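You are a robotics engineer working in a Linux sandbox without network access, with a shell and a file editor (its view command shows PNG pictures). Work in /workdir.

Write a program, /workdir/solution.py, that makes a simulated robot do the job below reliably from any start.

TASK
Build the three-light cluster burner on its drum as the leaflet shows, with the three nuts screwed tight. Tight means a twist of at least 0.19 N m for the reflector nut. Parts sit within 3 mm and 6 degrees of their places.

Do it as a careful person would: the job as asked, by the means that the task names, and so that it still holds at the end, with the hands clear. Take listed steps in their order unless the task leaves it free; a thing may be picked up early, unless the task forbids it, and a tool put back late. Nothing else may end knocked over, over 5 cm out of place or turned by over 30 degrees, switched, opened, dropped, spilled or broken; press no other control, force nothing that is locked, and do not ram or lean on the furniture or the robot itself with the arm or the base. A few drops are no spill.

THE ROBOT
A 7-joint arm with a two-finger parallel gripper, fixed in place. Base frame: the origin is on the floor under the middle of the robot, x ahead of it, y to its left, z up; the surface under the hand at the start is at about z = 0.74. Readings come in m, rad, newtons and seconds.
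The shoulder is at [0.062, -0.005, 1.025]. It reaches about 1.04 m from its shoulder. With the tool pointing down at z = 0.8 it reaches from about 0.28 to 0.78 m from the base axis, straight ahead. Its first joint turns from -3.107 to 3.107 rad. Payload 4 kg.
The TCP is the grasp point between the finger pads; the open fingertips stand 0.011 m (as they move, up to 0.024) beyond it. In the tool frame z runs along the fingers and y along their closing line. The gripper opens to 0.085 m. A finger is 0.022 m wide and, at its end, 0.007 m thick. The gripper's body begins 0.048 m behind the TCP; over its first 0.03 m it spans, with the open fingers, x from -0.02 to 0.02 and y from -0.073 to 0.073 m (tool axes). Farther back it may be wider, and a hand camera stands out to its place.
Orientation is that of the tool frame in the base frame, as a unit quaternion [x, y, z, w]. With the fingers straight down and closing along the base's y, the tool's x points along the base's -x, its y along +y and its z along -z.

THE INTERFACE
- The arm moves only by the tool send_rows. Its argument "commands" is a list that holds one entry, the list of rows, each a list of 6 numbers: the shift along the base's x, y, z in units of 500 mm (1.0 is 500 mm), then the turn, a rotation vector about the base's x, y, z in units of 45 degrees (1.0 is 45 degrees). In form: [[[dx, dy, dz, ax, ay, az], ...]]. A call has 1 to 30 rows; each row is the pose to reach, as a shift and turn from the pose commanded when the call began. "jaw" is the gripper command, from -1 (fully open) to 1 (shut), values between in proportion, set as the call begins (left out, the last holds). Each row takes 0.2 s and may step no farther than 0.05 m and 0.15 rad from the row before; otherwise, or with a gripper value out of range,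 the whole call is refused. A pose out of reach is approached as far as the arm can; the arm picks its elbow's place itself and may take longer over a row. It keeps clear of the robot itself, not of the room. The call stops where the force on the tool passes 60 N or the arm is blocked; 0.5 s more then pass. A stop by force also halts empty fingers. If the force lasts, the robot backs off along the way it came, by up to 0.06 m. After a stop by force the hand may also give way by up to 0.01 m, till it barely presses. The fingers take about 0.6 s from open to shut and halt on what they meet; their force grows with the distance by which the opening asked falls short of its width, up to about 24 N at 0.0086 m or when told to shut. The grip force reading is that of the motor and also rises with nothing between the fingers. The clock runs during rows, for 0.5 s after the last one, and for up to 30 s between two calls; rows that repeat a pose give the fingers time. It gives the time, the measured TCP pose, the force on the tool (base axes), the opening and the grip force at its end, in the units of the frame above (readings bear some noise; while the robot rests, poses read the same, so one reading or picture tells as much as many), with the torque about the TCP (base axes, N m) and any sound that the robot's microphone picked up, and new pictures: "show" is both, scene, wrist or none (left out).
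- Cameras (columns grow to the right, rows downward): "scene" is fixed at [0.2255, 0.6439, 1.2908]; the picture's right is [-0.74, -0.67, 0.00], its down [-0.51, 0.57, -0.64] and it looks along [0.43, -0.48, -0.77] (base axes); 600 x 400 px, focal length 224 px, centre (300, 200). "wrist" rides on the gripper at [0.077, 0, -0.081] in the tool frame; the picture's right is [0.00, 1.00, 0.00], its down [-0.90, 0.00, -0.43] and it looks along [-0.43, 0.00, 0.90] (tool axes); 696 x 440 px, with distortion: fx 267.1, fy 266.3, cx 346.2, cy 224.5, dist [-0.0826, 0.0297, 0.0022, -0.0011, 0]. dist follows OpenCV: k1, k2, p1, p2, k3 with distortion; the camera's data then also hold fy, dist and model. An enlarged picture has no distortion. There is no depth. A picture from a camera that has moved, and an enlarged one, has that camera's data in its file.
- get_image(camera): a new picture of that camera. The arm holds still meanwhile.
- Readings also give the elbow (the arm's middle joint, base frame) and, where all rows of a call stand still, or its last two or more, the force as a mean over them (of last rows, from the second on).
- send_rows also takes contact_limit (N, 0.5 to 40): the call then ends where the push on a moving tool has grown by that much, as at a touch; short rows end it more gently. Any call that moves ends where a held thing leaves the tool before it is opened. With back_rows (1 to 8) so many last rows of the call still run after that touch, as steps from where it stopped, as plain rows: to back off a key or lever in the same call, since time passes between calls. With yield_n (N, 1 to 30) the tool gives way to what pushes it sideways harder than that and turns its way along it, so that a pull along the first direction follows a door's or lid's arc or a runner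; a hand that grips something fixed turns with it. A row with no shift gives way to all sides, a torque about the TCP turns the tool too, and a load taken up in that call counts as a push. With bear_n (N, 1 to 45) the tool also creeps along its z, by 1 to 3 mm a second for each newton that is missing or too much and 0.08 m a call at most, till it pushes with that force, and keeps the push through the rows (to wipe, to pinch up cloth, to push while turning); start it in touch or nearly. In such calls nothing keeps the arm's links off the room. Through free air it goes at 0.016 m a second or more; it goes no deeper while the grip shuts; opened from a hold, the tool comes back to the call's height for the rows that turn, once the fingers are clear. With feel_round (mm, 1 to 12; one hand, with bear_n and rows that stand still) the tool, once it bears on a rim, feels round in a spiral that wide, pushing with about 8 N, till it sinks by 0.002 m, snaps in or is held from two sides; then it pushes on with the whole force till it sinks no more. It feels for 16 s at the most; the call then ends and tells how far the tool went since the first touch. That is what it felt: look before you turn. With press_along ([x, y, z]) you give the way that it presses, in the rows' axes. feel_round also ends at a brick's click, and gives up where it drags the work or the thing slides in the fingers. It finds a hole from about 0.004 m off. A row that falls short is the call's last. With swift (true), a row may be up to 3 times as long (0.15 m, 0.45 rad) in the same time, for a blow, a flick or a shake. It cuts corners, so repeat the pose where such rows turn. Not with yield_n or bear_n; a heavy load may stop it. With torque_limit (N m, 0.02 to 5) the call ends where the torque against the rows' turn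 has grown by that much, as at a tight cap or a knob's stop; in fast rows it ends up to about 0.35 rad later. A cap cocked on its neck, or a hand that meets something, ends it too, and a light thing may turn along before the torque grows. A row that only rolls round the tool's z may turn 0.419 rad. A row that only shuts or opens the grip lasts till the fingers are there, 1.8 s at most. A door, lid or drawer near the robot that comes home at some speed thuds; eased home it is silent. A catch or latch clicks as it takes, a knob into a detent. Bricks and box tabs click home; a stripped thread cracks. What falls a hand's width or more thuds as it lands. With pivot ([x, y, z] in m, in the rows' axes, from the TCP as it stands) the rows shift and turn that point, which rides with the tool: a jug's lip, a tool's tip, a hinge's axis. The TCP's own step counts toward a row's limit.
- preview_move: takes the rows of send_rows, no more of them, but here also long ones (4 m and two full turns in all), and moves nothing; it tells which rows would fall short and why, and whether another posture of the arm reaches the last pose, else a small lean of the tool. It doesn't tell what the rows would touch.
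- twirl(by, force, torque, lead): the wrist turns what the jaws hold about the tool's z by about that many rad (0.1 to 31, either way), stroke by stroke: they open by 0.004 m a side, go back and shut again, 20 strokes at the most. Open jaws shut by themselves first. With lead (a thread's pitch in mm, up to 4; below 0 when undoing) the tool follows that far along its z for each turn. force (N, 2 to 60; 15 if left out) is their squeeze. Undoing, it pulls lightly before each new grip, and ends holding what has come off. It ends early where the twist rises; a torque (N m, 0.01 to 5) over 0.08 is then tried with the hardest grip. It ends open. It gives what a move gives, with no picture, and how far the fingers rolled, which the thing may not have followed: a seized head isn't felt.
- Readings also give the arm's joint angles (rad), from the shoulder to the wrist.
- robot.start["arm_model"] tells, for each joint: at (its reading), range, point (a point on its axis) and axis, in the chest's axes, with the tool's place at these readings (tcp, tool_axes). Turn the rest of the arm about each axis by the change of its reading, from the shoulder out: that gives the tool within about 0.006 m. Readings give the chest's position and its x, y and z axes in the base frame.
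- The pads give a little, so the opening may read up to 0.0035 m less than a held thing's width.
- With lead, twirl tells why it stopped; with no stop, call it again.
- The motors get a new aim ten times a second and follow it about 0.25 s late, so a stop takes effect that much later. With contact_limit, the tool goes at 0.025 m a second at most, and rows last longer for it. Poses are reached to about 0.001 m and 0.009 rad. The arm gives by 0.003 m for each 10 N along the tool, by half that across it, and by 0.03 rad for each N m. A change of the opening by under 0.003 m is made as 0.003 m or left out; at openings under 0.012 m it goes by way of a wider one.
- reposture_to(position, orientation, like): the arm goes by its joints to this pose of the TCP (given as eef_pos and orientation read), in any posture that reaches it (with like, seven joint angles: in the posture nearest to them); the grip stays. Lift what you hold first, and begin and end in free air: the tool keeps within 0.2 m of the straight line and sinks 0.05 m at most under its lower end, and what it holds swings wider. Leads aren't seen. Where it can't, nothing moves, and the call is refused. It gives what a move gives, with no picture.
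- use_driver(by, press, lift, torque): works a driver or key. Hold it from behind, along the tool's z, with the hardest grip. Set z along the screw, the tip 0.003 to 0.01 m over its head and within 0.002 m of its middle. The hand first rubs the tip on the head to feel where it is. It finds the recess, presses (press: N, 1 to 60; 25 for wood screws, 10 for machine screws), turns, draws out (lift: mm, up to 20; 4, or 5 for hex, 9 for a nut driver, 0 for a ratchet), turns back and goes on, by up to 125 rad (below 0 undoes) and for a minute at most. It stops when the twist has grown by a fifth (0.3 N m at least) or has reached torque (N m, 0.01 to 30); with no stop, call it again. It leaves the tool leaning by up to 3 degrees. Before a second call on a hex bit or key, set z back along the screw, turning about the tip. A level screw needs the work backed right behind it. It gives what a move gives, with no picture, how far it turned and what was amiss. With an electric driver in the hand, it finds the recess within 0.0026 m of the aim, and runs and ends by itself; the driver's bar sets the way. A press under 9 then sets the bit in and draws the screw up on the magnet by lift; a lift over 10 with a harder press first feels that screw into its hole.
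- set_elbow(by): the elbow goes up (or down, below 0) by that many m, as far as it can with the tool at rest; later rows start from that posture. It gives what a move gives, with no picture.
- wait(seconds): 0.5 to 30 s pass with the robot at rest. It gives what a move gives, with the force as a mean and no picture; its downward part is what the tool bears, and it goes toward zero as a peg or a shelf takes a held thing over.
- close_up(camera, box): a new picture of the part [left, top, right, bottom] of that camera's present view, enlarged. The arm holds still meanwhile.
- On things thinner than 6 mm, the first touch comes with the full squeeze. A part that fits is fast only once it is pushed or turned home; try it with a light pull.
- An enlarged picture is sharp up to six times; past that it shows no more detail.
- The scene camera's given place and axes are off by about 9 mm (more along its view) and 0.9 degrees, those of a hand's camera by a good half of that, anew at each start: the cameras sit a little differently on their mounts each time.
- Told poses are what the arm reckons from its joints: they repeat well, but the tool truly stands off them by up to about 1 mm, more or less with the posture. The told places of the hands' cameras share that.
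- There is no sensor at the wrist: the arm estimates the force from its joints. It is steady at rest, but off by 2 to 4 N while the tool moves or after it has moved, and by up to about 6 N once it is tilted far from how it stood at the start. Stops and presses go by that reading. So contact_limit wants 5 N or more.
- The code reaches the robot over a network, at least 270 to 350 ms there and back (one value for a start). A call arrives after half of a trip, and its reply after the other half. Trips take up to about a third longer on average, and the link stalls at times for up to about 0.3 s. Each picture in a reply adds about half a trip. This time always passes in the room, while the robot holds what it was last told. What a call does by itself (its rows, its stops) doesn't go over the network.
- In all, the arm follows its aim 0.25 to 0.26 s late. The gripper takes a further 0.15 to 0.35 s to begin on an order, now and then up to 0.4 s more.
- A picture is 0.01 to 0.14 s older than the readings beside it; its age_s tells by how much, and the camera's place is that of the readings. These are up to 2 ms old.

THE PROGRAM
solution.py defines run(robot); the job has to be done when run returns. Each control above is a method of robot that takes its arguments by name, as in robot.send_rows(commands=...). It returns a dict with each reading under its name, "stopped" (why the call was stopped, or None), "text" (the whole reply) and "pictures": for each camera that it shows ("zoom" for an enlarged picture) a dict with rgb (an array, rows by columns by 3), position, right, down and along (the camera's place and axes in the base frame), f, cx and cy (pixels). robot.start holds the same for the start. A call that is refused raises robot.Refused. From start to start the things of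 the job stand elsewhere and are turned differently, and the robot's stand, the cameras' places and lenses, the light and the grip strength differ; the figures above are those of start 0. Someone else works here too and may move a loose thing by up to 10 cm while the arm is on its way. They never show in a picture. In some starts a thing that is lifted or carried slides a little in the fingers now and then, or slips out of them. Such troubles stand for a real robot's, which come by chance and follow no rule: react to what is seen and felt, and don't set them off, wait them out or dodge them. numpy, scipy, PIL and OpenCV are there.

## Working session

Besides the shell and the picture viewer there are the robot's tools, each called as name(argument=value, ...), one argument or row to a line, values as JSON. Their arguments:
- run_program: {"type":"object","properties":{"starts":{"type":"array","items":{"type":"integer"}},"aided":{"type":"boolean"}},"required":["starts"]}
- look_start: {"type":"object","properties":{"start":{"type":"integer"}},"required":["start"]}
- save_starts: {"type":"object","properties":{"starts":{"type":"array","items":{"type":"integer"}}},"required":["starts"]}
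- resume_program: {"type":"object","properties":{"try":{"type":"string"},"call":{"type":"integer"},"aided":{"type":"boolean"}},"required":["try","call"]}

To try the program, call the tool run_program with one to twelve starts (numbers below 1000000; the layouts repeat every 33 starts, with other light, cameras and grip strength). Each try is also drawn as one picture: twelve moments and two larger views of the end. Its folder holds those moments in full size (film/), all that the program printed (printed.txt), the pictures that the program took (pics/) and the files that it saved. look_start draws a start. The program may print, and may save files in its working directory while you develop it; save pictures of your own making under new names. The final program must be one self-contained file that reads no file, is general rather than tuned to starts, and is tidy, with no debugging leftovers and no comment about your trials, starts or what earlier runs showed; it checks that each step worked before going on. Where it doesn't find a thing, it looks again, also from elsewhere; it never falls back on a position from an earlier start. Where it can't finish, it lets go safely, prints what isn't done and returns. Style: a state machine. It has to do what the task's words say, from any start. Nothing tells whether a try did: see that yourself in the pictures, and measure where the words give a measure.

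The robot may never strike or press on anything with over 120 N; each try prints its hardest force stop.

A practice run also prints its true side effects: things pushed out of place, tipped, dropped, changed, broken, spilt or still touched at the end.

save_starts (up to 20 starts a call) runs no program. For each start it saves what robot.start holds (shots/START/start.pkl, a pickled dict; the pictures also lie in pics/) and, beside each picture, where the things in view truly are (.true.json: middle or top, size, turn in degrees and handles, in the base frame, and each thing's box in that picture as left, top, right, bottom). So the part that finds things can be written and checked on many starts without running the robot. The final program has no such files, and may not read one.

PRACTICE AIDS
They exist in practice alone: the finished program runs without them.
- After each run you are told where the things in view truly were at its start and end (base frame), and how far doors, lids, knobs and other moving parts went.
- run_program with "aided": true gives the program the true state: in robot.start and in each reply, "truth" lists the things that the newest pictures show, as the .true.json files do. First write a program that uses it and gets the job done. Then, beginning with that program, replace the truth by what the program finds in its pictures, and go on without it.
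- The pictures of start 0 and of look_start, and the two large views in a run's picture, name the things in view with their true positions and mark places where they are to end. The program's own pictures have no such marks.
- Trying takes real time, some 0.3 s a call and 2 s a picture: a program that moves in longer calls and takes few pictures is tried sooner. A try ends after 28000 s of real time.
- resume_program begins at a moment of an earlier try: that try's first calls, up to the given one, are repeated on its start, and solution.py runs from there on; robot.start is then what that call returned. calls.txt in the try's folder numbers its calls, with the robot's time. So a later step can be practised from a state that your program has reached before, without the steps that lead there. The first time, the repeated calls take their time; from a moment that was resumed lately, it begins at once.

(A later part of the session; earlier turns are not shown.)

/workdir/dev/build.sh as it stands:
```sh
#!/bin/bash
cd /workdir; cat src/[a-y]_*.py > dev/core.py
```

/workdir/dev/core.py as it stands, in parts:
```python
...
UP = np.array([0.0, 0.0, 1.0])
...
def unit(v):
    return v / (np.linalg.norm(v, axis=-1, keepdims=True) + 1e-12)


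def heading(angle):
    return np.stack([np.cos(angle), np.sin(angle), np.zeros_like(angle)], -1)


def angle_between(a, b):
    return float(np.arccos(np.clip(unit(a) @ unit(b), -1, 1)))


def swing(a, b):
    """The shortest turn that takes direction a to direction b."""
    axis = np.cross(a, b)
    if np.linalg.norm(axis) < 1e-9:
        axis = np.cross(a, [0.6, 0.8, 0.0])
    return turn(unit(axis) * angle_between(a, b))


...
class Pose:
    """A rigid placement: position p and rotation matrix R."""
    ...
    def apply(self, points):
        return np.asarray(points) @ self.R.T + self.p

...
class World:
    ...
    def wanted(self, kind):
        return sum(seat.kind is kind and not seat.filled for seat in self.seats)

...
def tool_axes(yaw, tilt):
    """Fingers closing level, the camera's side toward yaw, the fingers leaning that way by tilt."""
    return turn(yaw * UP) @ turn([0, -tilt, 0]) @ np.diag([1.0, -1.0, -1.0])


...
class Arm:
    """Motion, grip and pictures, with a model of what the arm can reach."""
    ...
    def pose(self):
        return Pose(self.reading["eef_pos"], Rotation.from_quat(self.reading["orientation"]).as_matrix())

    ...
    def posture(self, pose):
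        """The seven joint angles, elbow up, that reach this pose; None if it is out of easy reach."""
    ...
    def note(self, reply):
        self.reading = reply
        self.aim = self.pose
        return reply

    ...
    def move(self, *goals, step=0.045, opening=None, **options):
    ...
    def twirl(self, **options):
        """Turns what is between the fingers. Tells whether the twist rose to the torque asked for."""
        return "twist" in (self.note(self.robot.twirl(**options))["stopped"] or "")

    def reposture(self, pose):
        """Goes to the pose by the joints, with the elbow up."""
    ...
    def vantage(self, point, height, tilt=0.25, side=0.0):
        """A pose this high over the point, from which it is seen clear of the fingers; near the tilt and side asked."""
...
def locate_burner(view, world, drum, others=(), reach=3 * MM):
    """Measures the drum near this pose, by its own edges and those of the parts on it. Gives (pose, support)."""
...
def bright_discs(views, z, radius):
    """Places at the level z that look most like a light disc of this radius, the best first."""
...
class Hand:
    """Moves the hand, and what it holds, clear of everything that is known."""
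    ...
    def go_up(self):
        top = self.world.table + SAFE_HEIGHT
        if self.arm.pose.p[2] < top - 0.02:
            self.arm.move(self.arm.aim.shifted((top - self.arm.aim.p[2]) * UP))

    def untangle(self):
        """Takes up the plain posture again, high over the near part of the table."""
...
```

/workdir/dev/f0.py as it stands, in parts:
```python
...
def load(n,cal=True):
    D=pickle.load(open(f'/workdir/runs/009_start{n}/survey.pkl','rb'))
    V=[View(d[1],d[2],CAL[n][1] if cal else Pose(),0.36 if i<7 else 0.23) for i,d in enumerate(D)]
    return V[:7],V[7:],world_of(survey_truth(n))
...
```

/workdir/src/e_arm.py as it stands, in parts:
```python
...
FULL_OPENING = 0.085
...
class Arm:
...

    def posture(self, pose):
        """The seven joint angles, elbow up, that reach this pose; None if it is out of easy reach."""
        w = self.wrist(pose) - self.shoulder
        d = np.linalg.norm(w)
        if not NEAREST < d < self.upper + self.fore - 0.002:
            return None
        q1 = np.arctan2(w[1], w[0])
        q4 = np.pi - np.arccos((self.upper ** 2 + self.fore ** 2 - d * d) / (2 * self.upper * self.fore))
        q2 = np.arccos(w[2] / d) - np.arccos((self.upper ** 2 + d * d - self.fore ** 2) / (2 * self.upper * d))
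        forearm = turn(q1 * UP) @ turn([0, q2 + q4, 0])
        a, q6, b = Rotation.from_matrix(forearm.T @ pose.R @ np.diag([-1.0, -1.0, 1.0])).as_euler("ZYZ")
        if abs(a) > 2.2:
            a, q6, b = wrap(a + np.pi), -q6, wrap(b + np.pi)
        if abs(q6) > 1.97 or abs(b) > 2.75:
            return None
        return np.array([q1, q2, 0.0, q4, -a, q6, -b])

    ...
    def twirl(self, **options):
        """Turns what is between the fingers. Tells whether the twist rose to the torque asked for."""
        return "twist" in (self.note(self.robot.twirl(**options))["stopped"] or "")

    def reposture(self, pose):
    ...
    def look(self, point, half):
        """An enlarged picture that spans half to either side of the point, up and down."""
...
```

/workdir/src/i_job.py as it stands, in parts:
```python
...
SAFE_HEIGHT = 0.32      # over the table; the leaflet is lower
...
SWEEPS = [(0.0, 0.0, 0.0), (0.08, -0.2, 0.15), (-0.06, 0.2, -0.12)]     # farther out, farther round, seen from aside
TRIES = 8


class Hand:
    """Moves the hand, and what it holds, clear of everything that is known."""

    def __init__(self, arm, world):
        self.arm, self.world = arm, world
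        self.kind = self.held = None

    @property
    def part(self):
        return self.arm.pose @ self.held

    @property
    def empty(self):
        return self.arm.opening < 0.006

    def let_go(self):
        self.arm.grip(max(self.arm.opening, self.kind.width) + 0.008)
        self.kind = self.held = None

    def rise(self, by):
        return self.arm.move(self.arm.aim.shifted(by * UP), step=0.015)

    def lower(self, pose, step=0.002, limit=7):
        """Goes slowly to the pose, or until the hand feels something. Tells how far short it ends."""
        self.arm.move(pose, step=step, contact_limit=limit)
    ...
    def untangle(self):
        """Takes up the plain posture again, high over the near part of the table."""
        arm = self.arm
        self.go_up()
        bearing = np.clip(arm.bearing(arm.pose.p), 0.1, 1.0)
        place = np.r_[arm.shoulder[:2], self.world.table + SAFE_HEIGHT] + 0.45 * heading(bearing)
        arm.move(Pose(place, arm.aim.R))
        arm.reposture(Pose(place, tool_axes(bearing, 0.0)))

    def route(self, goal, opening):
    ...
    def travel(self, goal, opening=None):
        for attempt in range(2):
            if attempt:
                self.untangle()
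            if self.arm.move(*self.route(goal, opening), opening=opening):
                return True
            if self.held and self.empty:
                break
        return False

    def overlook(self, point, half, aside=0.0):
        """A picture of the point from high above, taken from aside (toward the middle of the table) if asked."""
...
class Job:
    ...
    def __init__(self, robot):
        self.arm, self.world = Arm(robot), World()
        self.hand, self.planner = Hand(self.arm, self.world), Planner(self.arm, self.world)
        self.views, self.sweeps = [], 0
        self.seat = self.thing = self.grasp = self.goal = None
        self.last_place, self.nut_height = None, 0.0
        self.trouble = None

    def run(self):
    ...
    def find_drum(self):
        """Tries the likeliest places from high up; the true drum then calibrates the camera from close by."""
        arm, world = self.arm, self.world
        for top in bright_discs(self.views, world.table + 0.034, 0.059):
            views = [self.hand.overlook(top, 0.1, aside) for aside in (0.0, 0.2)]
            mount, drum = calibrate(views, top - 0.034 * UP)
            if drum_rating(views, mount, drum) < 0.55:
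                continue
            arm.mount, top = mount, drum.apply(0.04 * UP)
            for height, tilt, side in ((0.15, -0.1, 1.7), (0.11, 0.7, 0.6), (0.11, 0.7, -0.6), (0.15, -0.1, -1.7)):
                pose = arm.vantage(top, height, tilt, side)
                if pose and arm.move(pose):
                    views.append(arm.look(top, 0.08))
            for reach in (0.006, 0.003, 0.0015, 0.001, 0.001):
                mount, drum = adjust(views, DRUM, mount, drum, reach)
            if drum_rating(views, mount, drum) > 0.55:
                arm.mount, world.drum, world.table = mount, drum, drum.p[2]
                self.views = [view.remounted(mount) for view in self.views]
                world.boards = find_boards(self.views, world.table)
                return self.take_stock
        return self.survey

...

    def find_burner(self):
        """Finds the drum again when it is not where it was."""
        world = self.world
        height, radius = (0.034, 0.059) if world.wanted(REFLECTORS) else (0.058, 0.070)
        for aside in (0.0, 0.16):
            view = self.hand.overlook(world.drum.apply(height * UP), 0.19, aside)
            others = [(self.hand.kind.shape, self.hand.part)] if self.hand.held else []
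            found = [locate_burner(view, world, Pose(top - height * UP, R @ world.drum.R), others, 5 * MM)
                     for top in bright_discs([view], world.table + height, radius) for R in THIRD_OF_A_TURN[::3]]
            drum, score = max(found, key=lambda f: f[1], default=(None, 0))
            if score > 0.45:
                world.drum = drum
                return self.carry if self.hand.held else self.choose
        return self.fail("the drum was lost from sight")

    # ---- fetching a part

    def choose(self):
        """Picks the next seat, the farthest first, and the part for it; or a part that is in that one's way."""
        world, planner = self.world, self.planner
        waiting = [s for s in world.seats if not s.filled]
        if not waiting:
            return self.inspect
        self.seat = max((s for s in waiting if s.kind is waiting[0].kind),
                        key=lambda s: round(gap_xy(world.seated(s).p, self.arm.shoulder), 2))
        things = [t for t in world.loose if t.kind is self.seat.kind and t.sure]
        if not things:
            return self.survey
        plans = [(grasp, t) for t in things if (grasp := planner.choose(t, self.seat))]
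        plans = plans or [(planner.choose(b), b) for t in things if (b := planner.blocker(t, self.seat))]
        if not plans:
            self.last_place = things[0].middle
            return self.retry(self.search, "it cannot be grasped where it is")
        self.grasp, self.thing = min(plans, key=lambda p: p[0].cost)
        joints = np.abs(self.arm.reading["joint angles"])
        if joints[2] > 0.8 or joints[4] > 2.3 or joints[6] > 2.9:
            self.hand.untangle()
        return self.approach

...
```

View /workdir/runs/017_start30/film.png

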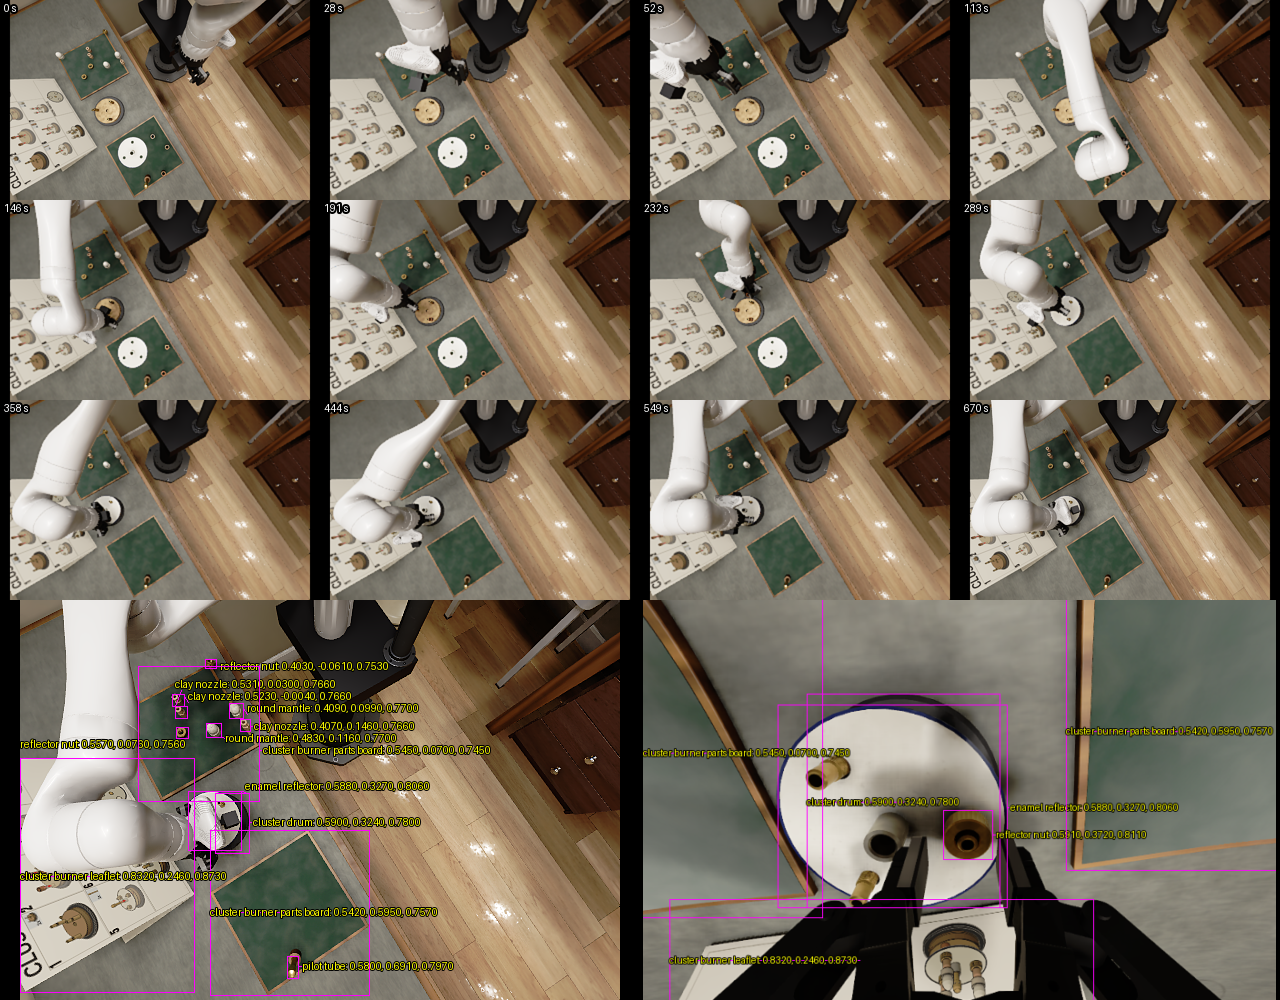

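```bash
cd /workdir && python - <<'E'
import pickle,glob,numpy as np
s=pickle.load(open(sorted(glob.glob('shots/*/start.pkl'))[0],'rb'))
print(s.keys()); print(s['arm_model'])
E
for s in 11 24 30 27; do echo == $s; grep -E "^(choose|pick|insert|recover)|REFUSED|left the tool" runs/015_start$s/log.txt | cut -c1-130 | awk '{printf "%s | ", $0; if (NR%3==0) print ""}' | sed 's/ lean.*cost [0-9.]*//' | head -9; done
```

```text
dict_keys(['stopped', 'text', 'time', 'eef_pos', 'orientation', 'force', 'moment', 'opening', 'grasp_force', 'joint angles', 'elbow', 'chest position', 'chest axes', 'pictures', 'arm_model'])
{'at': [0.35552, 0.50161, 0.75555, 1.40464, -0.34348, 1.36607, -2.73528], 'range': [[-3.05433, 3.05433], [-2.19911, 2.19911], [-3.05433, 3.05433], [0.03491, 2.53073], [-3.05433, 3.05433], [-2.04204, 2.04204], [-3.05433, 3.05433]], 'point': [[0.06, 0.0, -0.1284], [0.0619, -0.005, 0.0], [0.1589, 0.0242, 0.1845], [0.2557, 0.0651, 0.3668], [0.4453, -0.0099, 0.323], [0.5407, -0.0508, 0.3018], [0.5413, -0.0508, 0.1343]], 'axis': [[0.0, 0.0, 1.0], [-0.3481, 0.9375, 0.0], [-0.4507, -0.1674, -0.8768], [0.3103, 0.8917, -0.3297], [-0.9, 0.3872, 0.2002], [0.3953, 0.9186, 0.0003], [-0.003, 0.0009, 1.0]], 'slides': [False, False, False, False, False, False, False], 'tcp': [0.5417, -0.0509, -0.0077], 'tool_axes': [[-1.0, 0.0, -0.003], [0.0, 1.0, -0.0009], [0.003, -0.0009, -1.0]]}
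== 11
choose n 86 t153 [0.3, 1.3, -1.6, 0.7, -1.9, -1.8, 1.0]  |    REFUSED reposture_to it found no way there; nothing moved | pick n 91 t194 [0.8, 1.4, -1.5, 0.6, -1.7, -1.6, 2.8] spacer sleeve at [428.4, 608.9, 760.8] | 
insert n 100 t212 [0.3, 1.3, -1.6, 0.8, -1.7, -1.7, 2.6]  | choose n 108 t229 [0.4, 1.4, -1.5, 0.7, -1.7, -1.6, 2.6]  | pick n 113 t249 [0.9, 1.2, -0.1, 0.5, 0.1, 1.2, -0.0] spacer sleeve at [511.7, 647.7, 760.8] | 
insert n 122 t267 [0.5, 0.7, -0.0, 1.4, 0.0, 0.8, -0.1]  | choose n 130 t285 [0.5, 0.8, -0.0, 1.3, 0.0, 0.7, -0.0]  | pick n 132 t290 [1.4, 1.4, 0.9, 0.8, 0.0, 0.4, -1.1] spacer sleeve at [575.8, 747.5, 760.8] | 
insert n 141 t311 [1.3, 1.0, 0.9, 2.3, 0.3, -1.1, -0.8]  | choose n 149 t328 [1.3, 1.1, 0.9, 2.3, 0.3, -1.1, -0.9]  | pick n 154 t345 [0.8, 1.2, -0.0, 0.5, 0.0, 1.1, -0.0] reflector at [613.1, 581.3, 762.8] | 
insert n 163 t364 [0.6, 0.6, -0.0, 1.6, 0.0, 0.6, 0.0]  | choose n 169 t376 [0.6, 0.8, -0.0, 1.4, 0.0, 0.7, 0.0]  | pick n 171 t381 [0.3, 0.5, 0.1, 2.1, -0.1, 0.6, 0.1] nut at [419.5, 85.2, 756.8] | 
insert n 180 t399 [0.6, 1.0, -0.0, 0.8, 0.0, 1.4, -0.1]  | choose n 197 t614 [0.7, 1.1, 0.2, 0.6, -0.2, 1.5, -1.7]  | pick n 199 t621 [0.2, 0.7, -0.1, 1.5, 0.1, 0.9, -0.1] nut at [560.4, 165.3, 756.8] | 
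insert n 208 t638 [0.6, 0.9, 0.0, 0.9, 0.0, 1.3, -0.7]  | choose n 222 t858 [0.6, 1.0, 0.2, 0.8, -0.2, 1.3, -1.3]  | pick n 224 t864 [0.3, 0.6, -0.1, 1.8, 0.1, 0.7, -0.1] nut at [462.4, 180.3, 756.8] | 
insert n 233 t881 [0.6, 0.8, -0.2, 1.2, 0.1, 1.1, -0.1]  | choose n 248 t1093 [0.8, 0.9, 0.3, 1.1, -0.3, 1.2, -1.7]  | pick n 250 t1100 [0.9, 1.1, -0.1, 0.9, 0.4, 0.2, -0.3] pilot tube at [614.7, 739.7, 797.8] | 
insert n 259 t1120 [0.7, 0.5, 0.2, 2.1, 0.4, -0.5, -0.3]  | choose n 268 t1139 [0.7, 0.6, 0.2, 2.0, 0.3, -0.5, -0.3]  | pick n 270 t1144 [0.1, 0.6, -0.3, 1.8, 0.2, 0.7, -0.2] nozzle at [477.3, 126.1, 766.8] | 
== 24
choose n 41 t84 [0.6, 0.9, -0.6, 0.9, -2.8, -1.4, 1.2]  |    REFUSED reposture_to it found no way there; nothing moved | pick n 46 t124 [0.9, 1.3, -1.1, 0.7, -2.2, -1.5, 2.8] spacer sleeve at [321.1, 630.9, 760.2] | 
insert n 55 t143 [0.4, 1.1, -1.1, 1.0, -2.2, -1.4, 2.6]  | choose n 63 t161 [0.5, 1.2, -1.1, 0.9, -2.2, -1.4, 2.7]  | pick n 68 t185 [1.2, 1.2, -0.1, 0.7, 0.2, 0.5, -0.1] spacer sleeve at [316.1, 850.5, 760.2] | 
   call 75 send_rows {} | ['time: 200.2', 'force: [-3.0, -1.4, 2.0]', 'opening: 0.0', 'grasp_force: 28.6', 'joint angles: [1.236,  | recover n 75 t200   | choose n 78 t205 [1.1, 0.8, -0.2, 0.7, 0.1, 1.4, -0.0]  | 
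pick n 80 t212 [1.2, 1.1, -0.1, 0.6, 0.2, 1.1, -0.1] spacer sleeve at [317.0, 849.7, 760.2] | insert n 89 t229 [1.1, 0.6, 0.2, 1.9, 0.1, -0.1, -0.3]  | choose n 97 t246 [1.0, 0.7, 0.1, 1.9, 0.1, -0.1, -0.3]  | 
pick n 99 t251 [1.1, 1.3, 0.4, 0.5, 0.0, 0.5, -0.5] spacer sleeve at [609.2, 767.1, 750.3] | 
insert n 125 t313 [0.7, 0.7, -0.2, 2.4, -0.2, -0.8, 0.2]  | choose n 133 t330 [0.7, 0.8, -0.2, 2.3, -0.2, -0.9, 0.2]  | pick n 135 t335 [1.1, 1.2, 0.2, 0.5, -0.2, 1.1, 0.1] reflector at [444.4, 725.0, 762.2] | 
insert n 144 t359 [0.5, 0.7, -0.2, 1.5, -0.2, 0.7, 1.1]  | choose n 152 t374 [0.6, 0.8, -0.2, 1.4, -0.2, 0.8, 1.1]  | pick n 154 t383 [0.6, 0.4, 0.3, 2.1, -0.3, 0.6, 0.3] nut at [381.9, 135.6, 756.2] | 
insert n 163 t402 [0.9, 0.9, 0.3, 1.1, -0.3, 1.2, -0.1]  | choose n 181 t629 [0.9, 1.0, 0.2, 0.9, -0.2, 1.3, -1.4]  | pick n 183 t638 [0.5, 0.6, -0.3, 1.9, 0.3, 0.7, 0.3] nut at [375.0, 267.7, 756.2] | 
insert n 192 t656 [0.8, 0.9, -0.2, 1.0, 0.2, 1.2, -0.0]  | choose n 207 t870 [1.0, 1.0, 0.2, 0.9, -0.2, 1.3, -1.6]  | pick n 209 t876 [0.5, 0.5, -0.2, 1.9, 0.1, 0.7, -0.1] nut at [398.0, 222.6, 756.2] | 
== 30
choose n 41 t74 [0.2, 1.0, -1.0, 0.9, -2.4, -1.5, 1.1]  |    REFUSED reposture_to it found no way there; nothing moved | pick n 46 t114 [0.6, 1.3, -1.2, 0.7, -2.0, -1.6, 2.7] spacer sleeve at [464.9, 541.1, 759.9] | 
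insert n 55 t133 [0.2, 1.2, -1.3, 1.0, -2.1, -1.5, 2.5]  | choose n 63 t150 [0.3, 1.3, -1.2, 0.8, -2.0, -1.5, 2.6]  | pick n 68 t173 [1.0, 1.2, -0.1, 0.5, 0.1, 1.4, -0.0] spacer sleeve at [431.4, 617.1, 759.9] | 
insert n 77 t192 [0.5, 0.8, -0.0, 1.2, 0.0, 1.1, -0.1]  | choose n 85 t209 [0.5, 0.9, -0.0, 1.0, 0.0, 1.1, -0.1]  | pick n 87 t214 [1.0, 1.2, -0.1, 0.5, 0.1, 1.0, -0.0] spacer sleeve at [506.1, 707.1, 759.9] | 
insert n 96 t233 [0.5, 0.5, -0.1, 1.9, 0.1, 0.3, 0.0]  | choose n 104 t250 [0.5, 0.6, -0.1, 1.8, 0.1, 0.3, 0.0]  | pick n 106 t254 [0.7, 1.2, -0.2, 0.5, 0.1, 1.2, 0.2] reflector at [583.9, 555.4, 761.9] | 
insert n 115 t275 [0.6, 0.6, -0.0, 1.6, 0.1, 0.7, -0.2]  | choose n 123 t290 [0.5, 0.8, -0.0, 1.4, 0.1, 0.8, -0.2]  | pick n 125 t294 [0.2, 0.8, -0.0, 1.4, 0.0, 1.0, 0.0] nut at [611.2, 107.6, 755.9] | 
insert n 134 t310 [0.6, 0.9, -0.1, 1.0, 0.1, 1.2, -0.0]  | choose n 146 t518 [0.7, 1.0, 0.3, 0.9, -0.2, 1.3, -1.6]  | pick n 148 t523 [0.1, 0.7, -0.1, 1.6, 0.1, 0.9, -0.0] nut at [556.9, 74.6, 755.9] | 
insert n 157 t539 [0.5, 0.9, -0.0, 1.1, 0.0, 1.2, -0.4]  | choose n 172 t761 [0.6, 0.9, 0.2, 1.0, -0.2, 1.2, -1.4]  | pick n 174 t767 [0.4, 0.5, 0.7, 2.1, -0.5, 0.7, -2.0] nut at [402.9, -60.7, 752.5] | 
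insert n 183 t788 [1.2, 0.7, 1.0, 2.3, 0.9, -0.8, -1.0]  | choose n 201 t1017 [1.1, 1.0, 1.1, 1.3, 2.2, -1.3, -2.1]  |    REFUSED reposture_to it found no way there; nothing moved | 
pick n 206 t1026 [1.3, 1.1, 0.9, 1.2, 1.3, -0.5, -1.9] pilot tube at [580.5, 690.8, 796.9] | insert n 213 t1044 [1.4, 0.8, 1.2, 2.2, 0.8, -0.9, -1.2]  | choose n 222 t1062 [1.4, 0.9, 1.2, 2.2, 0.8, -0.9, -1.2]  | 
== 27
choose n 41 t77 [0.4, 1.0, -0.7, 0.7, -2.6, -1.5, 1.2]  |    REFUSED reposture_to it found no way there; nothing moved | pick n 46 t118 [0.7, 1.3, -1.1, 0.5, -2.2, -1.6, 2.9] spacer sleeve at [502.1, 545.0, 760.2] | 
   call 53 send_rows {} | ['time: 134.3', 'force: [-0.6, 0.2, -2.9]', 'opening: 0.0', 'grasp_force: 19.0', 'joint angles: [0.702,  | recover n 53 t134   | choose n 56 t139 [0.5, 0.9, -1.2, 0.9, -2.2, -1.5, 2.7]  | 
pick n 60 t159 [0.9, 0.7, -0.0, 1.3, 0.0, 0.9, 0.0] spacer sleeve at [501.5, 544.3, 760.2] | insert n 69 t177 [0.6, 1.1, 0.0, 0.7, -0.0, 1.4, 0.1]  | choose n 77 t194 [0.6, 1.2, 0.0, 0.5, -0.0, 1.5, 0.1]  | 
choose n 82 t206 [0.9, 0.9, -0.0, 0.5, 0.0, 1.5, 0.0]  | pick n 84 t212 [0.9, 1.2, -0.0, 0.4, 0.0, 1.3, -0.0] spacer sleeve at [585.6, 676.4, 760.2] | insert n 93 t229 [0.9, 0.7, 0.2, 1.7, 0.0, 0.4, -0.3]  | 
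choose n 101 t246 [0.8, 0.7, 0.2, 1.6, 0.0, 0.4, -0.3]  | pick n 103 t251 [0.9, 1.2, -0.0, 0.7, 0.1, 0.3, -0.1] pilot tube at [651.0, 736.9, 797.2] | choose n 118 t288 [0.0, 1.2, 0.1, 0.6, -0.3, 1.9, -0.3]  | 
pick n 120 t293 [0.9, 1.2, -0.0, 0.4, 0.0, 0.9, -0.0] spacer sleeve at [646.0, 774.4, 760.2] | insert n 128 t311 [0.4, 0.7, -0.3, 2.2, -0.2, -0.7, 0.3]  | choose n 136 t329 [0.3, 0.8, -0.3, 2.1, -0.2, -0.7, 0.3]  | 
pick n 138 t334 [0.8, 1.2, 0.2, 0.6, -0.2, 0.9, 0.1] reflector at [672.0, 584.9, 762.2] | insert n 147 t358 [0.1, 0.8, -0.3, 1.4, -0.2, 0.8, 1.3]  | choose n 155 t374 [0.2, 0.9, -0.3, 1.3, -0.2, 0.8, 1.2]  | 
pick n 157 t380 [0.4, 0.9, 0.2, 1.2, -0.2, 1.1, 0.1] nut at [617.9, 190.7, 756.2] | insert n 166 t398 [0.6, 1.1, 0.2, 0.7, -0.2, 1.4, 0.0]  | choose n 246 t920 [0.8, 1.0, 1.6, 0.7, -1.3, 1.7, 0.4]  | 
pick n 250 t962 [0.1, 0.2, 0.1, 2.3, -0.1, 0.4, 0.1] nut at [457.1, 8.2, 756.2] | insert n 262 t986 [0.6, 1.1, 0.0, 0.6, -0.0, 1.5, -0.1]  | choose n 355 t2043 [0.3, 0.8, -0.5, 0.7, 0.4, 1.4, -0.1]  | 
```

```bash
cd /workdir && dev/build.sh && cat dev/core.py > solution.py && cat >> solution.py <<'E'

def run(robot):
    arm,world=Arm(robot),World(); hand=Hand(arm,world)
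    def J(tag): print(tag,'t%.0f'%arm.reading['time'],np.round(arm.reading['joint angles'],1).tolist(),'elbow',np.round(arm.reading['elbow'],2).tolist(),np.round(arm.pose.p,3).tolist(),arm.reading['stopped'])
    hand.untangle(); J('start')
    top=np.array([0.6,0.37,0.78])
    def neutral(bend):
        bearing=np.clip(arm.bearing(arm.pose.p),0.2,0.9)
        wrist=arm.shoulder+0.30*heading(bearing)+0.27*UP
        def at(t):
            R=tool_axes(bearing,t); return Pose(wrist+arm.hand*R[:,2],R)
        return min((at(t) for t in np.arange(0,1.3,0.05)),key=lambda q: abs(arm.posture(q)[5]-bend))
    for s,bend,elb in ((1,0.2,False),(-1,0.2,False),(1,0.2,True),(-1,0.45,False)):
        for height,tilt,side in ((0.15,-0.1,1.7),(0.11,0.7,0.6),(0.11,0.7,-0.6),(0.15,-0.1,-1.7)):
            arm.move(arm.vantage(top,height,tilt,s*side)); J(' view')
        hand.go_up(); J('up')
        q=neutral(bend); print(np.round(q.p,3),np.round(arm.posture(q),2))
        print(arm.move(q)); J('neutral')
        if elb:
            arm.note(robot.set_elbow(by=0.5)); J('elbow')
        print(arm.reposture(q)); J('reposture')
    # elbow swing only
    q=Pose([0.55,0.3,0.95],tool_axes(0.5,0)); arm.move(q); J('plain')
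    for a in (2.0,-2.0,0):
        arm.move(Pose(q.p,tool_axes(0.5+a,0))); J('yaw %.1f'%a)
        try: r=arm.note(robot.set_elbow(by=0.3)); J('elbow'); print([x for x in r['text'].split('\n') if 'elbow' in x])
        except robot.Refused as e: print('refused',e)
E
```

```text
(no output)
```

run_program(
  starts=[11],
  aided=true,
)

```text
start 11: the program crashed; ended at 91 s after 23 calls; force stops 0; side effects: none; picture: runs/018_start11/film.png
truly, at the start (base frame, m): cluster drum middle [0.598, 0.377, 0.78], turned -21.0 degrees; spacer sleeve middle [0.576, 0.748, 0.76], turned 173.0 degrees; clay nozzle middle [0.498, -0.008, 0.766], turned 160.0 degrees; round mantle middle [0.359, -0.044, 0.753], turned -68.0 degrees; spacer sleeve middle [0.428, 0.609, 0.76], turned -166.0 degrees; clay nozzle middle [0.425, 0.221, 0.766], turned 103.0 degrees; round mantle middle [0.625, 0.146, 0.77], turned 0.0 degrees; spacer sleeve middle [0.511, 0.648, 0.76], turned -153.0 degrees; clay nozzle middle [0.477, 0.126, 0.766], turned -161.0 degrees; round mantle middle [0.665, -0.011, 0.77], turned -128.0 degrees; enamel reflector middle [0.613, 0.581, 0.762], turned -10.0 degrees; pilot tube middle [0.614, 0.74, 0.797], turned -94.0 degrees; reflector nut middle [0.419, 0.085, 0.756], turned -91.0 degrees; reflector nut middle [0.56, 0.165, 0.756], turned -176.0 degrees; reflector nut middle [0.462, 0.18, 0.756], turned 33.0 degrees; cluster burner parts board middle [0.545, 0.12, 0.745], turned -90.0 degrees
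truly, at the end (base frame, m): cluster drum middle [0.598, 0.377, 0.78], turned -21.0 degrees; spacer sleeve middle [0.576, 0.748, 0.76], turned 173.0 degrees; clay nozzle middle [0.498, -0.008, 0.766], turned 160.0 degrees; round mantle middle [0.359, -0.044, 0.753], turned -68.0 degrees; spacer sleeve middle [0.428, 0.609, 0.76], turned -166.0 degrees; clay nozzle middle [0.425, 0.221, 0.766], turned 103.0 degrees; round mantle middle [0.625, 0.146, 0.77], turned 0.0 degrees; spacer sleeve middle [0.511, 0.648, 0.76], turned -153.0 degrees; clay nozzle middle [0.477, 0.126, 0.766], turned -161.0 degrees; round mantle middle [0.665, -0.011, 0.77], turned -128.0 degrees; enamel reflector middle [0.613, 0.581, 0.762], turned -10.0 degrees; pilot tube middle [0.614, 0.74, 0.797], turned -94.0 degrees; reflector nut middle [0.419, 0.085, 0.756], turned -91.0 degrees; reflector nut middle [0.56, 0.165, 0.756], turned -176.0 degrees; reflector nut middle [0.462, 0.18, 0.756], turned 33.0 degrees; cluster burner parts board middle [0.545, 0.12, 0.745], turned -90.0 degrees
 -2.7, -1.5, 1.3] elbow [0.39, 0.13, 1.25] [0.596, 0.379, 0.93] None
up t26 [0.5, 1.1, -0.7, 0.1, -2.6, -2.0, 1.4] elbow [0.38, 0.18, 1.24] [0.591, 0.376, 1.06] None
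[0.495 0.308 1.091] [ 0.62  0.06  0.    2.01  0.    0.22 -0.  ]
True
neutral t31 [-0.4, 0.2, -1.1, 2.0, -2.5, -0.3, 2.5] elbow [0.11, -0.03, 1.44] [0.495, 0.307, 1.091] None
True
reposture t39 [0.8, 0.1, 0.2, 2.0, -0.1, 0.2, 0.1] elbow [0.08, 0.01, 1.44] [0.494, 0.308, 1.091] None
 view t44 [0.7, 0.9, 0.4, 0.8, -0.4, 1.5, -1.5] elbow [0.33, 0.22, 1.27] [0.596, 0.378, 0.93] None
 view t47 [1.6, 0.7, 0.8, 1.9, 0.3, 0.3, -1.3] elbow [0.07, 0.28, 1.34] [0.48, 0.371, 0.89] None
 view t50 [0.4, 0.6, 0.3, 1.9, 1.8, -0.8, -1.0] elbow [0.29, 0.08, 1.37] [0.556, 0.258, 0.89] None
 view t54 [0.8, 1.0, 0.7, 0.8, 2.7, -1.5, -1.2] elbow [0.3, 0.26, 1.26] [0.606, 0.363, 0.93] None
up t56 [0.7, 1.0, 0.7, 0.2, 2.6, -2.0, -1.4] elbow [0.34, 0.22, 1.25] [0.603, 0.361, 1.06] None
[0.504 0.295 1.091] [ 0.59  0.06  0.    2.01  0.    0.22 -0.  ]
True
neutral t60 [1.6, 0.1, 1.1, 2.0, 2.7, -0.2, -2.7] elbow [0.07, 0.04, 1.44] [0.504, 0.295, 1.09] None
True
reposture t69 [0.6, 0.1, -0.0, 2.0, -0.0, 0.2, 0.0] elbow [0.08, 0.01, 1.44] [0.504, 0.294, 1.09] None
 view t74 [0.6, 1.0, -0.2, 0.7, 0.3, 1.5, 1.6] elbow [0.35, 0.18, 1.27] [0.606, 0.362, 0.93] None
 view t77 [-0.3, 0.7, -0.7, 1.9, -0.5, 0.3, 1.5] elbow [0.32, -0.08, 1.34] [0.556, 0.258, 0.89] None
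 view t81 [0.7, 0.7, -0.6, 1.9, -1.7, -0.9, 1.0] elbow [0.27, 0.15, 1.35] [0.48, 0.371, 0.89] None
 view t84 [0.4, 1.0, -0.7, 0.7, -2.6, -1.5, 1.2] elbow [0.4, 0.12, 1.24] [0.596, 0.378, 0.93] None
up t86 [0.5, 1.1, -0.7, 0.1, -2.6, -2.0, 1.4] elbow [0.38, 0.18, 1.24] [0.591, 0.375, 1.06] None
[0.495 0.307 1.091] [ 0.61  0.06  0.    2.01  0.    0.22 -0.  ]
True
neutral t91 [-0.4, 0.2, -1.1, 2.0, -2.4, -0.3, 2.5] elbow [0.12, -0.03, 1.44] [0.495, 0.308, 1.09] None
Traceback (most recent call last):
  File "solution.py", line 1666, in run
    arm.note(robot.set_elbow(by=0.5)); J('elbow')
             ~~~~~~~~~~~~~~~^^^^^^^^
Refused: 0.5 is not a number from -0.4 to 0.4
```

```bash
cd /workdir && sed -i 's/set_elbow(by=0.5)/set_elbow(by=0.4)/; s/((1,0.2,False),(-1,0.2,False),(1,0.2,True),(-1,0.45,False))/((-1,0.45,False),)/' solution.py && cat >> solution.py <<'E'
    q=Pose([0.66,0.38,0.85],tool_axes(0.57,0)); arm.move(q); J('far')
    for a in (-1.5,0):
        arm.move(Pose(q.p+[0,0,0.03],tool_axes(0.57+a,0))); J('yaw %.1f'%a)
        try: r=arm.note(robot.set_elbow(by=0.3)); J('elbow'); print([x for x in r['text'].split('\n') if 'elbow' in x])
        except robot.Refused as e: print('refused',e)
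    r=robot.twirl(by=1.0,force=15,torque=0.22,lead=1.5); print({k:v for k,v in r.items() if k not in('pictures','truth','text')})
E
```

```text
(no output)
```

run_program(
  starts=[11],
  aided=true,
)

```text
start 11: the program ran to its end; ended at 81 s after 23 calls; force stops 0; side effects: none; picture: runs/019_start11/film.png
truly, at the start (base frame, m): cluster drum middle [0.598, 0.377, 0.78], turned -21.0 degrees; spacer sleeve middle [0.576, 0.748, 0.76], turned 173.0 degrees; clay nozzle middle [0.498, -0.008, 0.766], turned 160.0 degrees; round mantle middle [0.359, -0.044, 0.753], turned -68.0 degrees; spacer sleeve middle [0.428, 0.609, 0.76], turned -166.0 degrees; clay nozzle middle [0.425, 0.221, 0.766], turned 103.0 degrees; round mantle middle [0.625, 0.146, 0.77], turned 0.0 degrees; spacer sleeve middle [0.511, 0.648, 0.76], turned -153.0 degrees; clay nozzle middle [0.477, 0.126, 0.766], turned -161.0 degrees; round mantle middle [0.665, -0.011, 0.77], turned -128.0 degrees; enamel reflector middle [0.613, 0.581, 0.762], turned -10.0 degrees; pilot tube middle [0.614, 0.74, 0.797], turned -94.0 degrees; reflector nut middle [0.419, 0.085, 0.756], turned -91.0 degrees; reflector nut middle [0.56, 0.165, 0.756], turned -176.0 degrees; reflector nut middle [0.462, 0.18, 0.756], turned 33.0 degrees; cluster burner parts board middle [0.545, 0.12, 0.745], turned -90.0 degrees
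truly, at the end (base frame, m): cluster drum middle [0.598, 0.377, 0.78], turned -21.0 degrees; spacer sleeve middle [0.576, 0.748, 0.76], turned 173.0 degrees; clay nozzle middle [0.498, -0.008, 0.766], turned 160.0 degrees; round mantle middle [0.359, -0.044, 0.753], turned -68.0 degrees; spacer sleeve middle [0.428, 0.609, 0.76], turned -166.0 degrees; clay nozzle middle [0.425, 0.221, 0.766], turned 103.0 degrees; round mantle middle [0.625, 0.146, 0.77], turned 0.0 degrees; spacer sleeve middle [0.511, 0.648, 0.76], turned -153.0 degrees; clay nozzle middle [0.477, 0.126, 0.766], turned -161.0 degrees; round mantle middle [0.665, -0.011, 0.77], turned -128.0 degrees; enamel reflector middle [0.613, 0.581, 0.762], turned -10.0 degrees; pilot tube middle [0.614, 0.74, 0.797], turned -94.0 degrees; reflector nut middle [0.419, 0.085, 0.756], turned -91.0 degrees; reflector nut middle [0.56, 0.165, 0.756], turned -176.0 degrees; reflector nut middle [0.462, 0.18, 0.756], turned 33.0 degrees; cluster burner leaflet middle [0.896, 0.424, 0.873], turned -92.0 degrees
 0.7, 1.9, 0.6, 0.3, -1.5] elbow [0.09, 0.26, 1.35] [0.479, 0.37, 0.89] None
 view t20 [0.6, 0.7, 0.6, 1.9, 1.7, -1.0, -1.0] elbow [0.28, 0.14, 1.36] [0.556, 0.257, 0.89] None
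 view t24 [0.9, 1.0, 0.8, 0.8, 2.6, -1.5, -1.2] elbow [0.29, 0.27, 1.25] [0.606, 0.363, 0.93] None
up t26 [0.7, 1.0, 0.8, 0.2, 2.5, -2.0, -1.4] elbow [0.34, 0.23, 1.24] [0.604, 0.361, 1.061] None
[0.455 0.262 1.039] [ 0.59  0.06  0.    2.01 -0.    0.47  0.  ]
True
neutral t30 [1.9, 0.1, 1.5, 2.0, 2.7, -0.5, -2.7] elbow [0.05, 0.06, 1.44] [0.456, 0.263, 1.04] None
True
reposture t41 [0.7, 0.1, 0.1, 2.0, -0.0, 0.5, 0.0] elbow [0.08, 0.01, 1.44] [0.456, 0.262, 1.039] None
plain t44 [0.6, 0.7, 0.1, 1.1, -0.1, 1.3, 0.0] elbow [0.29, 0.15, 1.34] [0.55, 0.3, 0.949] None
yaw 2.0 t48 [0.4, 0.7, -0.3, 1.1, 0.2, 1.3, 1.8] elbow [0.32, 0.1, 1.34] [0.55, 0.3, 0.95] None
elbow t50 [0.5, 0.7, -0.1, 1.1, 0.1, 1.3, 1.9] elbow [0.3, 0.13, 1.34] [0.55, 0.301, 0.95] None
['elbow: [0.3011, 0.1281, 1.3449]']
yaw -2.0 t58 [0.9, 0.8, 0.8, 1.2, -0.6, 1.4, -1.7] elbow [0.24, 0.24, 1.32] [0.55, 0.3, 0.949] None
elbow t60 [0.8, 0.7, 0.4, 1.2, -0.3, 1.3, -1.9] elbow [0.27, 0.19, 1.34] [0.55, 0.3, 0.95] None
['elbow: [0.267, 0.1861, 1.34]']
yaw 0.0 t64 [0.5, 0.7, -0.1, 1.1, 0.0, 1.3, -0.1] elbow [0.3, 0.13, 1.35] [0.55, 0.3, 0.95] None
elbow t66 [0.5, 0.7, -0.1, 1.1, 0.0, 1.3, -0.1] elbow [0.3, 0.13, 1.35] [0.55, 0.3, 0.95] None
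['elbow: [0.2991, 0.13, 1.3461]']
far t68 [0.6, 1.2, -0.1, 0.4, 0.0, 1.6, -0.0] elbow [0.4, 0.2, 1.16] [0.659, 0.379, 0.85] None
yaw -1.5 t72 [0.6, 1.2, 0.1, 0.3, -0.1, 1.6, -1.5] elbow [0.4, 0.21, 1.17] [0.66, 0.38, 0.88] None
elbow t73 [0.6, 1.2, 0.1, 0.3, -0.1, 1.6, -1.5] elbow [0.4, 0.21, 1.17] [0.66, 0.38, 0.88] None
['elbow: [0.396, 0.21, 1.1671]']
yaw 0.0 t76 [0.6, 1.2, -0.0, 0.3, 0.0, 1.7, 0.0] elbow [0.4, 0.21, 1.16] [0.66, 0.38, 0.88] None
elbow t78 [0.6, 1.2, -0.0, 0.3, 0.0, 1.7, 0.0] elbow [0.4, 0.21, 1.16] [0.66, 0.38, 0.88] None
['elbow: [0.4, 0.2059, 1.1632]']
{'stopped': 'the jaws are shut, and hold nothing', 'time': 80.4, 'eef_pos': [0.6603, 0.3798, 0.8803], 'orientation': [0.96, 0.279, 0.0, -0.001], 'force': [-0.1, -0.9, -2.2], 'mean force': [0.09, -0.73, -2.37], 'moment': [0.1, 0.04, 0.14], 'opening': 0.0, 'grasp_force': 22.1, 'joint angles': [0.559, 1.236, -0.024, 0.251, 0.023, 1.655, 0.0], 'elbow': [0.4, 0.2059, 1.1632], 'chest position': [-0.0002, 0.0001, 1.0248], 'chest axes': [[1.0, 0.0, 0.0], [0.0, 1.0, 0.0], [0.0, 0.0, 1.0]], 'fingers rolled': 0.0, 'strokes': 0}
```

```bash
cd /workdir && cat runs/019_start11/printed.txt | cut -c1-400
```

```text
start t10 [0.4, 0.3, -0.0, 1.4, 0.0, 1.4, -0.0] elbow [0.19, 0.05, 1.42] [0.467, 0.191, 1.06] None
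 view t14 [0.6, 0.9, 0.2, 0.8, -0.3, 1.5, -1.6] elbow [0.34, 0.2, 1.27] [0.596, 0.379, 0.929] None
 view t17 [1.5, 0.7, 0.7, 1.9, 0.6, 0.3, -1.5] elbow [0.09, 0.26, 1.35] [0.479, 0.37, 0.89] None
 view t20 [0.6, 0.7, 0.6, 1.9, 1.7, -1.0, -1.0] elbow [0.28, 0.14, 1.36] [0.556, 0.257, 0.89] None
 view t24 [0.9, 1.0, 0.8, 0.8, 2.6, -1.5, -1.2] elbow [0.29, 0.27, 1.25] [0.606, 0.363, 0.93] None
up t26 [0.7, 1.0, 0.8, 0.2, 2.5, -2.0, -1.4] elbow [0.34, 0.23, 1.24] [0.604, 0.361, 1.061] None
[0.455 0.262 1.039] [ 0.59  0.06  0.    2.01 -0.    0.47  0.  ]
True
neutral t30 [1.9, 0.1, 1.5, 2.0, 2.7, -0.5, -2.7] elbow [0.05, 0.06, 1.44] [0.456, 0.263, 1.04] None
True
reposture t41 [0.7, 0.1, 0.1, 2.0, -0.0, 0.5, 0.0] elbow [0.08, 0.01, 1.44] [0.456, 0.262, 1.039] None
plain t44 [0.6, 0.7, 0.1, 1.1, -0.1, 1.3, 0.0] elbow [0.29, 0.15, 1.34] [0.55, 0.3, 0.949] None
yaw 2.0 t48 [0.4, 0.7, -0.3, 1.1, 0.2, 1.3, 1.8] elbow [0.32, 0.1, 1.34] [0.55, 0.3, 0.95] None
elbow t50 [0.5, 0.7, -0.1, 1.1, 0.1, 1.3, 1.9] elbow [0.3, 0.13, 1.34] [0.55, 0.301, 0.95] None
['elbow: [0.3011, 0.1281, 1.3449]']
yaw -2.0 t58 [0.9, 0.8, 0.8, 1.2, -0.6, 1.4, -1.7] elbow [0.24, 0.24, 1.32] [0.55, 0.3, 0.949] None
elbow t60 [0.8, 0.7, 0.4, 1.2, -0.3, 1.3, -1.9] elbow [0.27, 0.19, 1.34] [0.55, 0.3, 0.95] None
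['elbow: [0.267, 0.1861, 1.34]']
yaw 0.0 t64 [0.5, 0.7, -0.1, 1.1, 0.0, 1.3, -0.1] elbow [0.3, 0.13, 1.35] [0.55, 0.3, 0.95] None
elbow t66 [0.5, 0.7, -0.1, 1.1, 0.0, 1.3, -0.1] elbow [0.3, 0.13, 1.35] [0.55, 0.3, 0.95] None
['elbow: [0.2991, 0.13, 1.3461]']
far t68 [0.6, 1.2, -0.1, 0.4, 0.0, 1.6, -0.0] elbow [0.4, 0.2, 1.16] [0.659, 0.379, 0.85] None
yaw -1.5 t72 [0.6, 1.2, 0.1, 0.3, -0.1, 1.6, -1.5] elbow [0.4, 0.21, 1.17] [0.66, 0.38, 0.88] None
elbow t73 [0.6, 1.2, 0.1, 0.3, -0.1, 1.6, -1.5] elbow [0.4, 0.21, 1.17] [0.66, 0.38, 0.88] None
['elbow: [0.396, 0.21, 1.1671]']
yaw 0.0 t76 [0.6, 1.2, -0.0, 0.3, 0.0, 1.7, 0.0] elbow [0.4, 0.21, 1.16] [0.66, 0.38, 0.88] None
elbow t78 [0.6, 1.2, -0.0, 0.3, 0.0, 1.7, 0.0] elbow [0.4, 0.21, 1.16] [0.66, 0.38, 0.88] None
['elbow: [0.4, 0.2059, 1.1632]']
{'stopped': 'the jaws are shut, and hold nothing', 'time': 80.4, 'eef_pos': [0.6603, 0.3798, 0.8803], 'orientation': [0.96, 0.279, 0.0, -0.001], 'force': [-0.1, -0.9, -2.2], 'mean force': [0.09, -0.73, -2.37], 'moment': [0.1, 0.04, 0.14], 'opening': 0.0, 'grasp_force': 22.1, 'joint angles': [0.559, 1.236, -0.024, 0.251, 0.023, 1.655, 0.0], 'elbow': [0.4, 0.2059, 1.1632], 'chest position': [-0.0002
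```

```bash
cd /workdir && python - <<'E'
import re
def sub(path,old,new):
    s=open(path).read(); assert s.count(old)==1,(path,old,s.count(old)); open(path,'w').write(s.replace(old,new))
sub('src/e_arm.py','''        """Turns what is between the fingers. Tells whether the twist rose to the torque asked for."""
        return "twist" in (self.note(self.robot.twirl(**options))["stopped"] or "")
''','''        """Turns what is between the fingers. Tells whether the twist rose to the torque, and the turn per stroke."""
        reply = self.note(self.robot.twirl(**options))
        return "twist" in (reply["stopped"] or ""), reply.get("fingers rolled", 0.0) / max(reply.get("strokes", 0), 1)
''')
sub('src/e_arm.py','''    def posture(self, pose):
''','''    @property
    def tangled(self):
        """Whether the wrist has flipped over or wound up, or the elbow has swung far aside."""
        joints = np.abs(self.reading["joint angles"])
        reach = unit(self.wrist(self.pose) - self.shoulder)
        bend = np.cross(reach, self.reading["elbow"] - self.shoulder)
        return joints[4] > 1.9 or joints[6] > 2.9 or angle_between(bend, np.cross(reach, UP)) > 0.8

    def posture(self, pose):
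''')
sub('src/i_job.py','''        """Takes up the plain posture again, high over the near part of the table."""
        arm = self.arm
        self.go_up()
        bearing = np.clip(arm.bearing(arm.pose.p), 0.1, 1.0)
        place = np.r_[arm.shoulder[:2], self.world.table + SAFE_HEIGHT] + 0.45 * heading(bearing)
        arm.move(Pose(place, arm.aim.R))
        arm.reposture(Pose(place, tool_axes(bearing, 0.0)))
''','''        """Takes up the plain posture again, high up and with the hand in line with the forearm."""
        arm = self.arm
        if not arm.tangled:
            return
        self.go_up()
        bearing = np.clip(arm.bearing(arm.pose.p), 0.2, 0.9)
        R = tool_axes(bearing, 0.75)
        plain = Pose(arm.shoulder + 0.30 * heading(bearing) + 0.28 * UP + arm.hand * R[:, 2], R)
        arm.move(Pose(plain.p, swing(arm.aim.axis, plain.axis) @ arm.aim.R))
        if not arm.reposture(plain):
            arm.move(plain)
            arm.reposture(plain)
''')
E
grep -n "untangle" src/*.py
```

```text
src/i_job.py:43:    def untangle(self):
src/i_job.py:75:                self.untangle()
src/i_job.py:123:        self.hand.untangle()
src/i_job.py:210:            self.hand.untangle()
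```

```bash
cd /workdir && python - <<'E'
def sub(path,old,new):
    s=open(path).read(); assert s.count(old)==1,(path,old,s.count(old)); open(path,'w').write(s.replace(old,new))
J='src/i_job.py'
sub('src/e_arm.py','joints[6] > 2.9 or angle','joints[6] > 2.8 or angle')
sub(J,'''        arm = self.arm
        if not arm.tangled:
            return
        self.go_up()
''','''        arm = self.arm
        self.go_up()
''')
sub(J,'''        for attempt in range(2):
            if attempt:
                self.untangle()
''','''        for attempt in range(2):
            if attempt or (self.arm.tangled and not self.held):
                self.untangle()
''')
sub(J,'''        self.go_up()
        if not arm.move(pose, opening=None if self.held else FULL_OPENING):
            arm.reposture(pose)
        return arm.look(point, half)
''','''        for attempt in range(2):
            if attempt or arm.tangled:
                self.untangle()
            self.go_up()
            if arm.move(pose, opening=None if self.held else FULL_OPENING):
                break
        return arm.look(point, half)
''')
sub(J,'''((0.15, -0.1, 1.7), (0.11, 0.7, 0.6), (0.11, 0.7, -0.6), (0.15, -0.1, -1.7)):
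''','''CLOSE_VIEWS:
''')
sub(J,'''TRIES = 8
''','''CLOSE_VIEWS = [(0.15, -0.1, 1.7), (0.11, 0.7, 0.6), (0.13, 0.0, 0.0), (0.11, 0.7, -0.6), (0.15, -0.1, -1.7)]
THREAD = 0.008          # how far above its seat a nut comes to rest on the thread
TIGHT = 0.22            # N m, a little over the 0.19 that is asked for
TRIES = 8
''')
sub(J,'''        joints = np.abs(self.arm.reading["joint angles"])
        if joints[2] > 0.8 or joints[4] > 2.3 or joints[6] > 2.9:
            self.hand.untangle()
''','')
sub(J,'''        self.last_place, self.nut_height = None, 0.0
        self.trouble = None
''','''        self.last_place = self.grip_on_seat = None
        self.too_high = 0.0
        self.trouble = None
''')
s=open(J).read()
a=s.index('    def find_burner(self):'); b=s.index('    # ---- fetching a part')
s=s[:a]+'''    def track_burner(self, view, others):
        """Measures the drum afresh in a close view. Tells whether it is about where it was."""
        drum, score = locate_burner(view, self.world, self.world.drum, others)
        if score > 0.33:
            self.world.drum = drum
        return score > 0.33

    def find_burner(self, others):
        """Looks for the drum from above, round its last place. Tells whether it was found."""
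        world = self.world
        height, radius = (0.034, 0.059) if world.wanted(REFLECTORS) else (0.058, 0.070)
        for aside in (0.0, 0.16):
            view = self.hand.overlook(world.drum.apply(height * UP), 0.19, aside)
            tops = [world.drum.apply(height * UP)] + bright_discs([view], world.table + height, radius)
            found = [locate_burner(view, world, Pose(top - height * UP, R @ world.drum.R), others(), 5 * MM)
                     for top in tops for R in THIRD_OF_A_TURN[::3]]
            drum, score = max(found, key=lambda f: f[1])
            if score > 0.45:
                world.drum = drum
                return True
        return False

'''+s[b:]
open(J,'w').write(s)
E
sed -n '/def carry/,$p' src/i_job.py | head -5
```

```text
    def carry(self):
        """Brings the part near its seat and measures both in one picture, until they agree with the plan."""
        arm, hand, world, seat = self.arm, self.hand, self.world, self.seat
        kind = seat.kind
        self.goal = None
```

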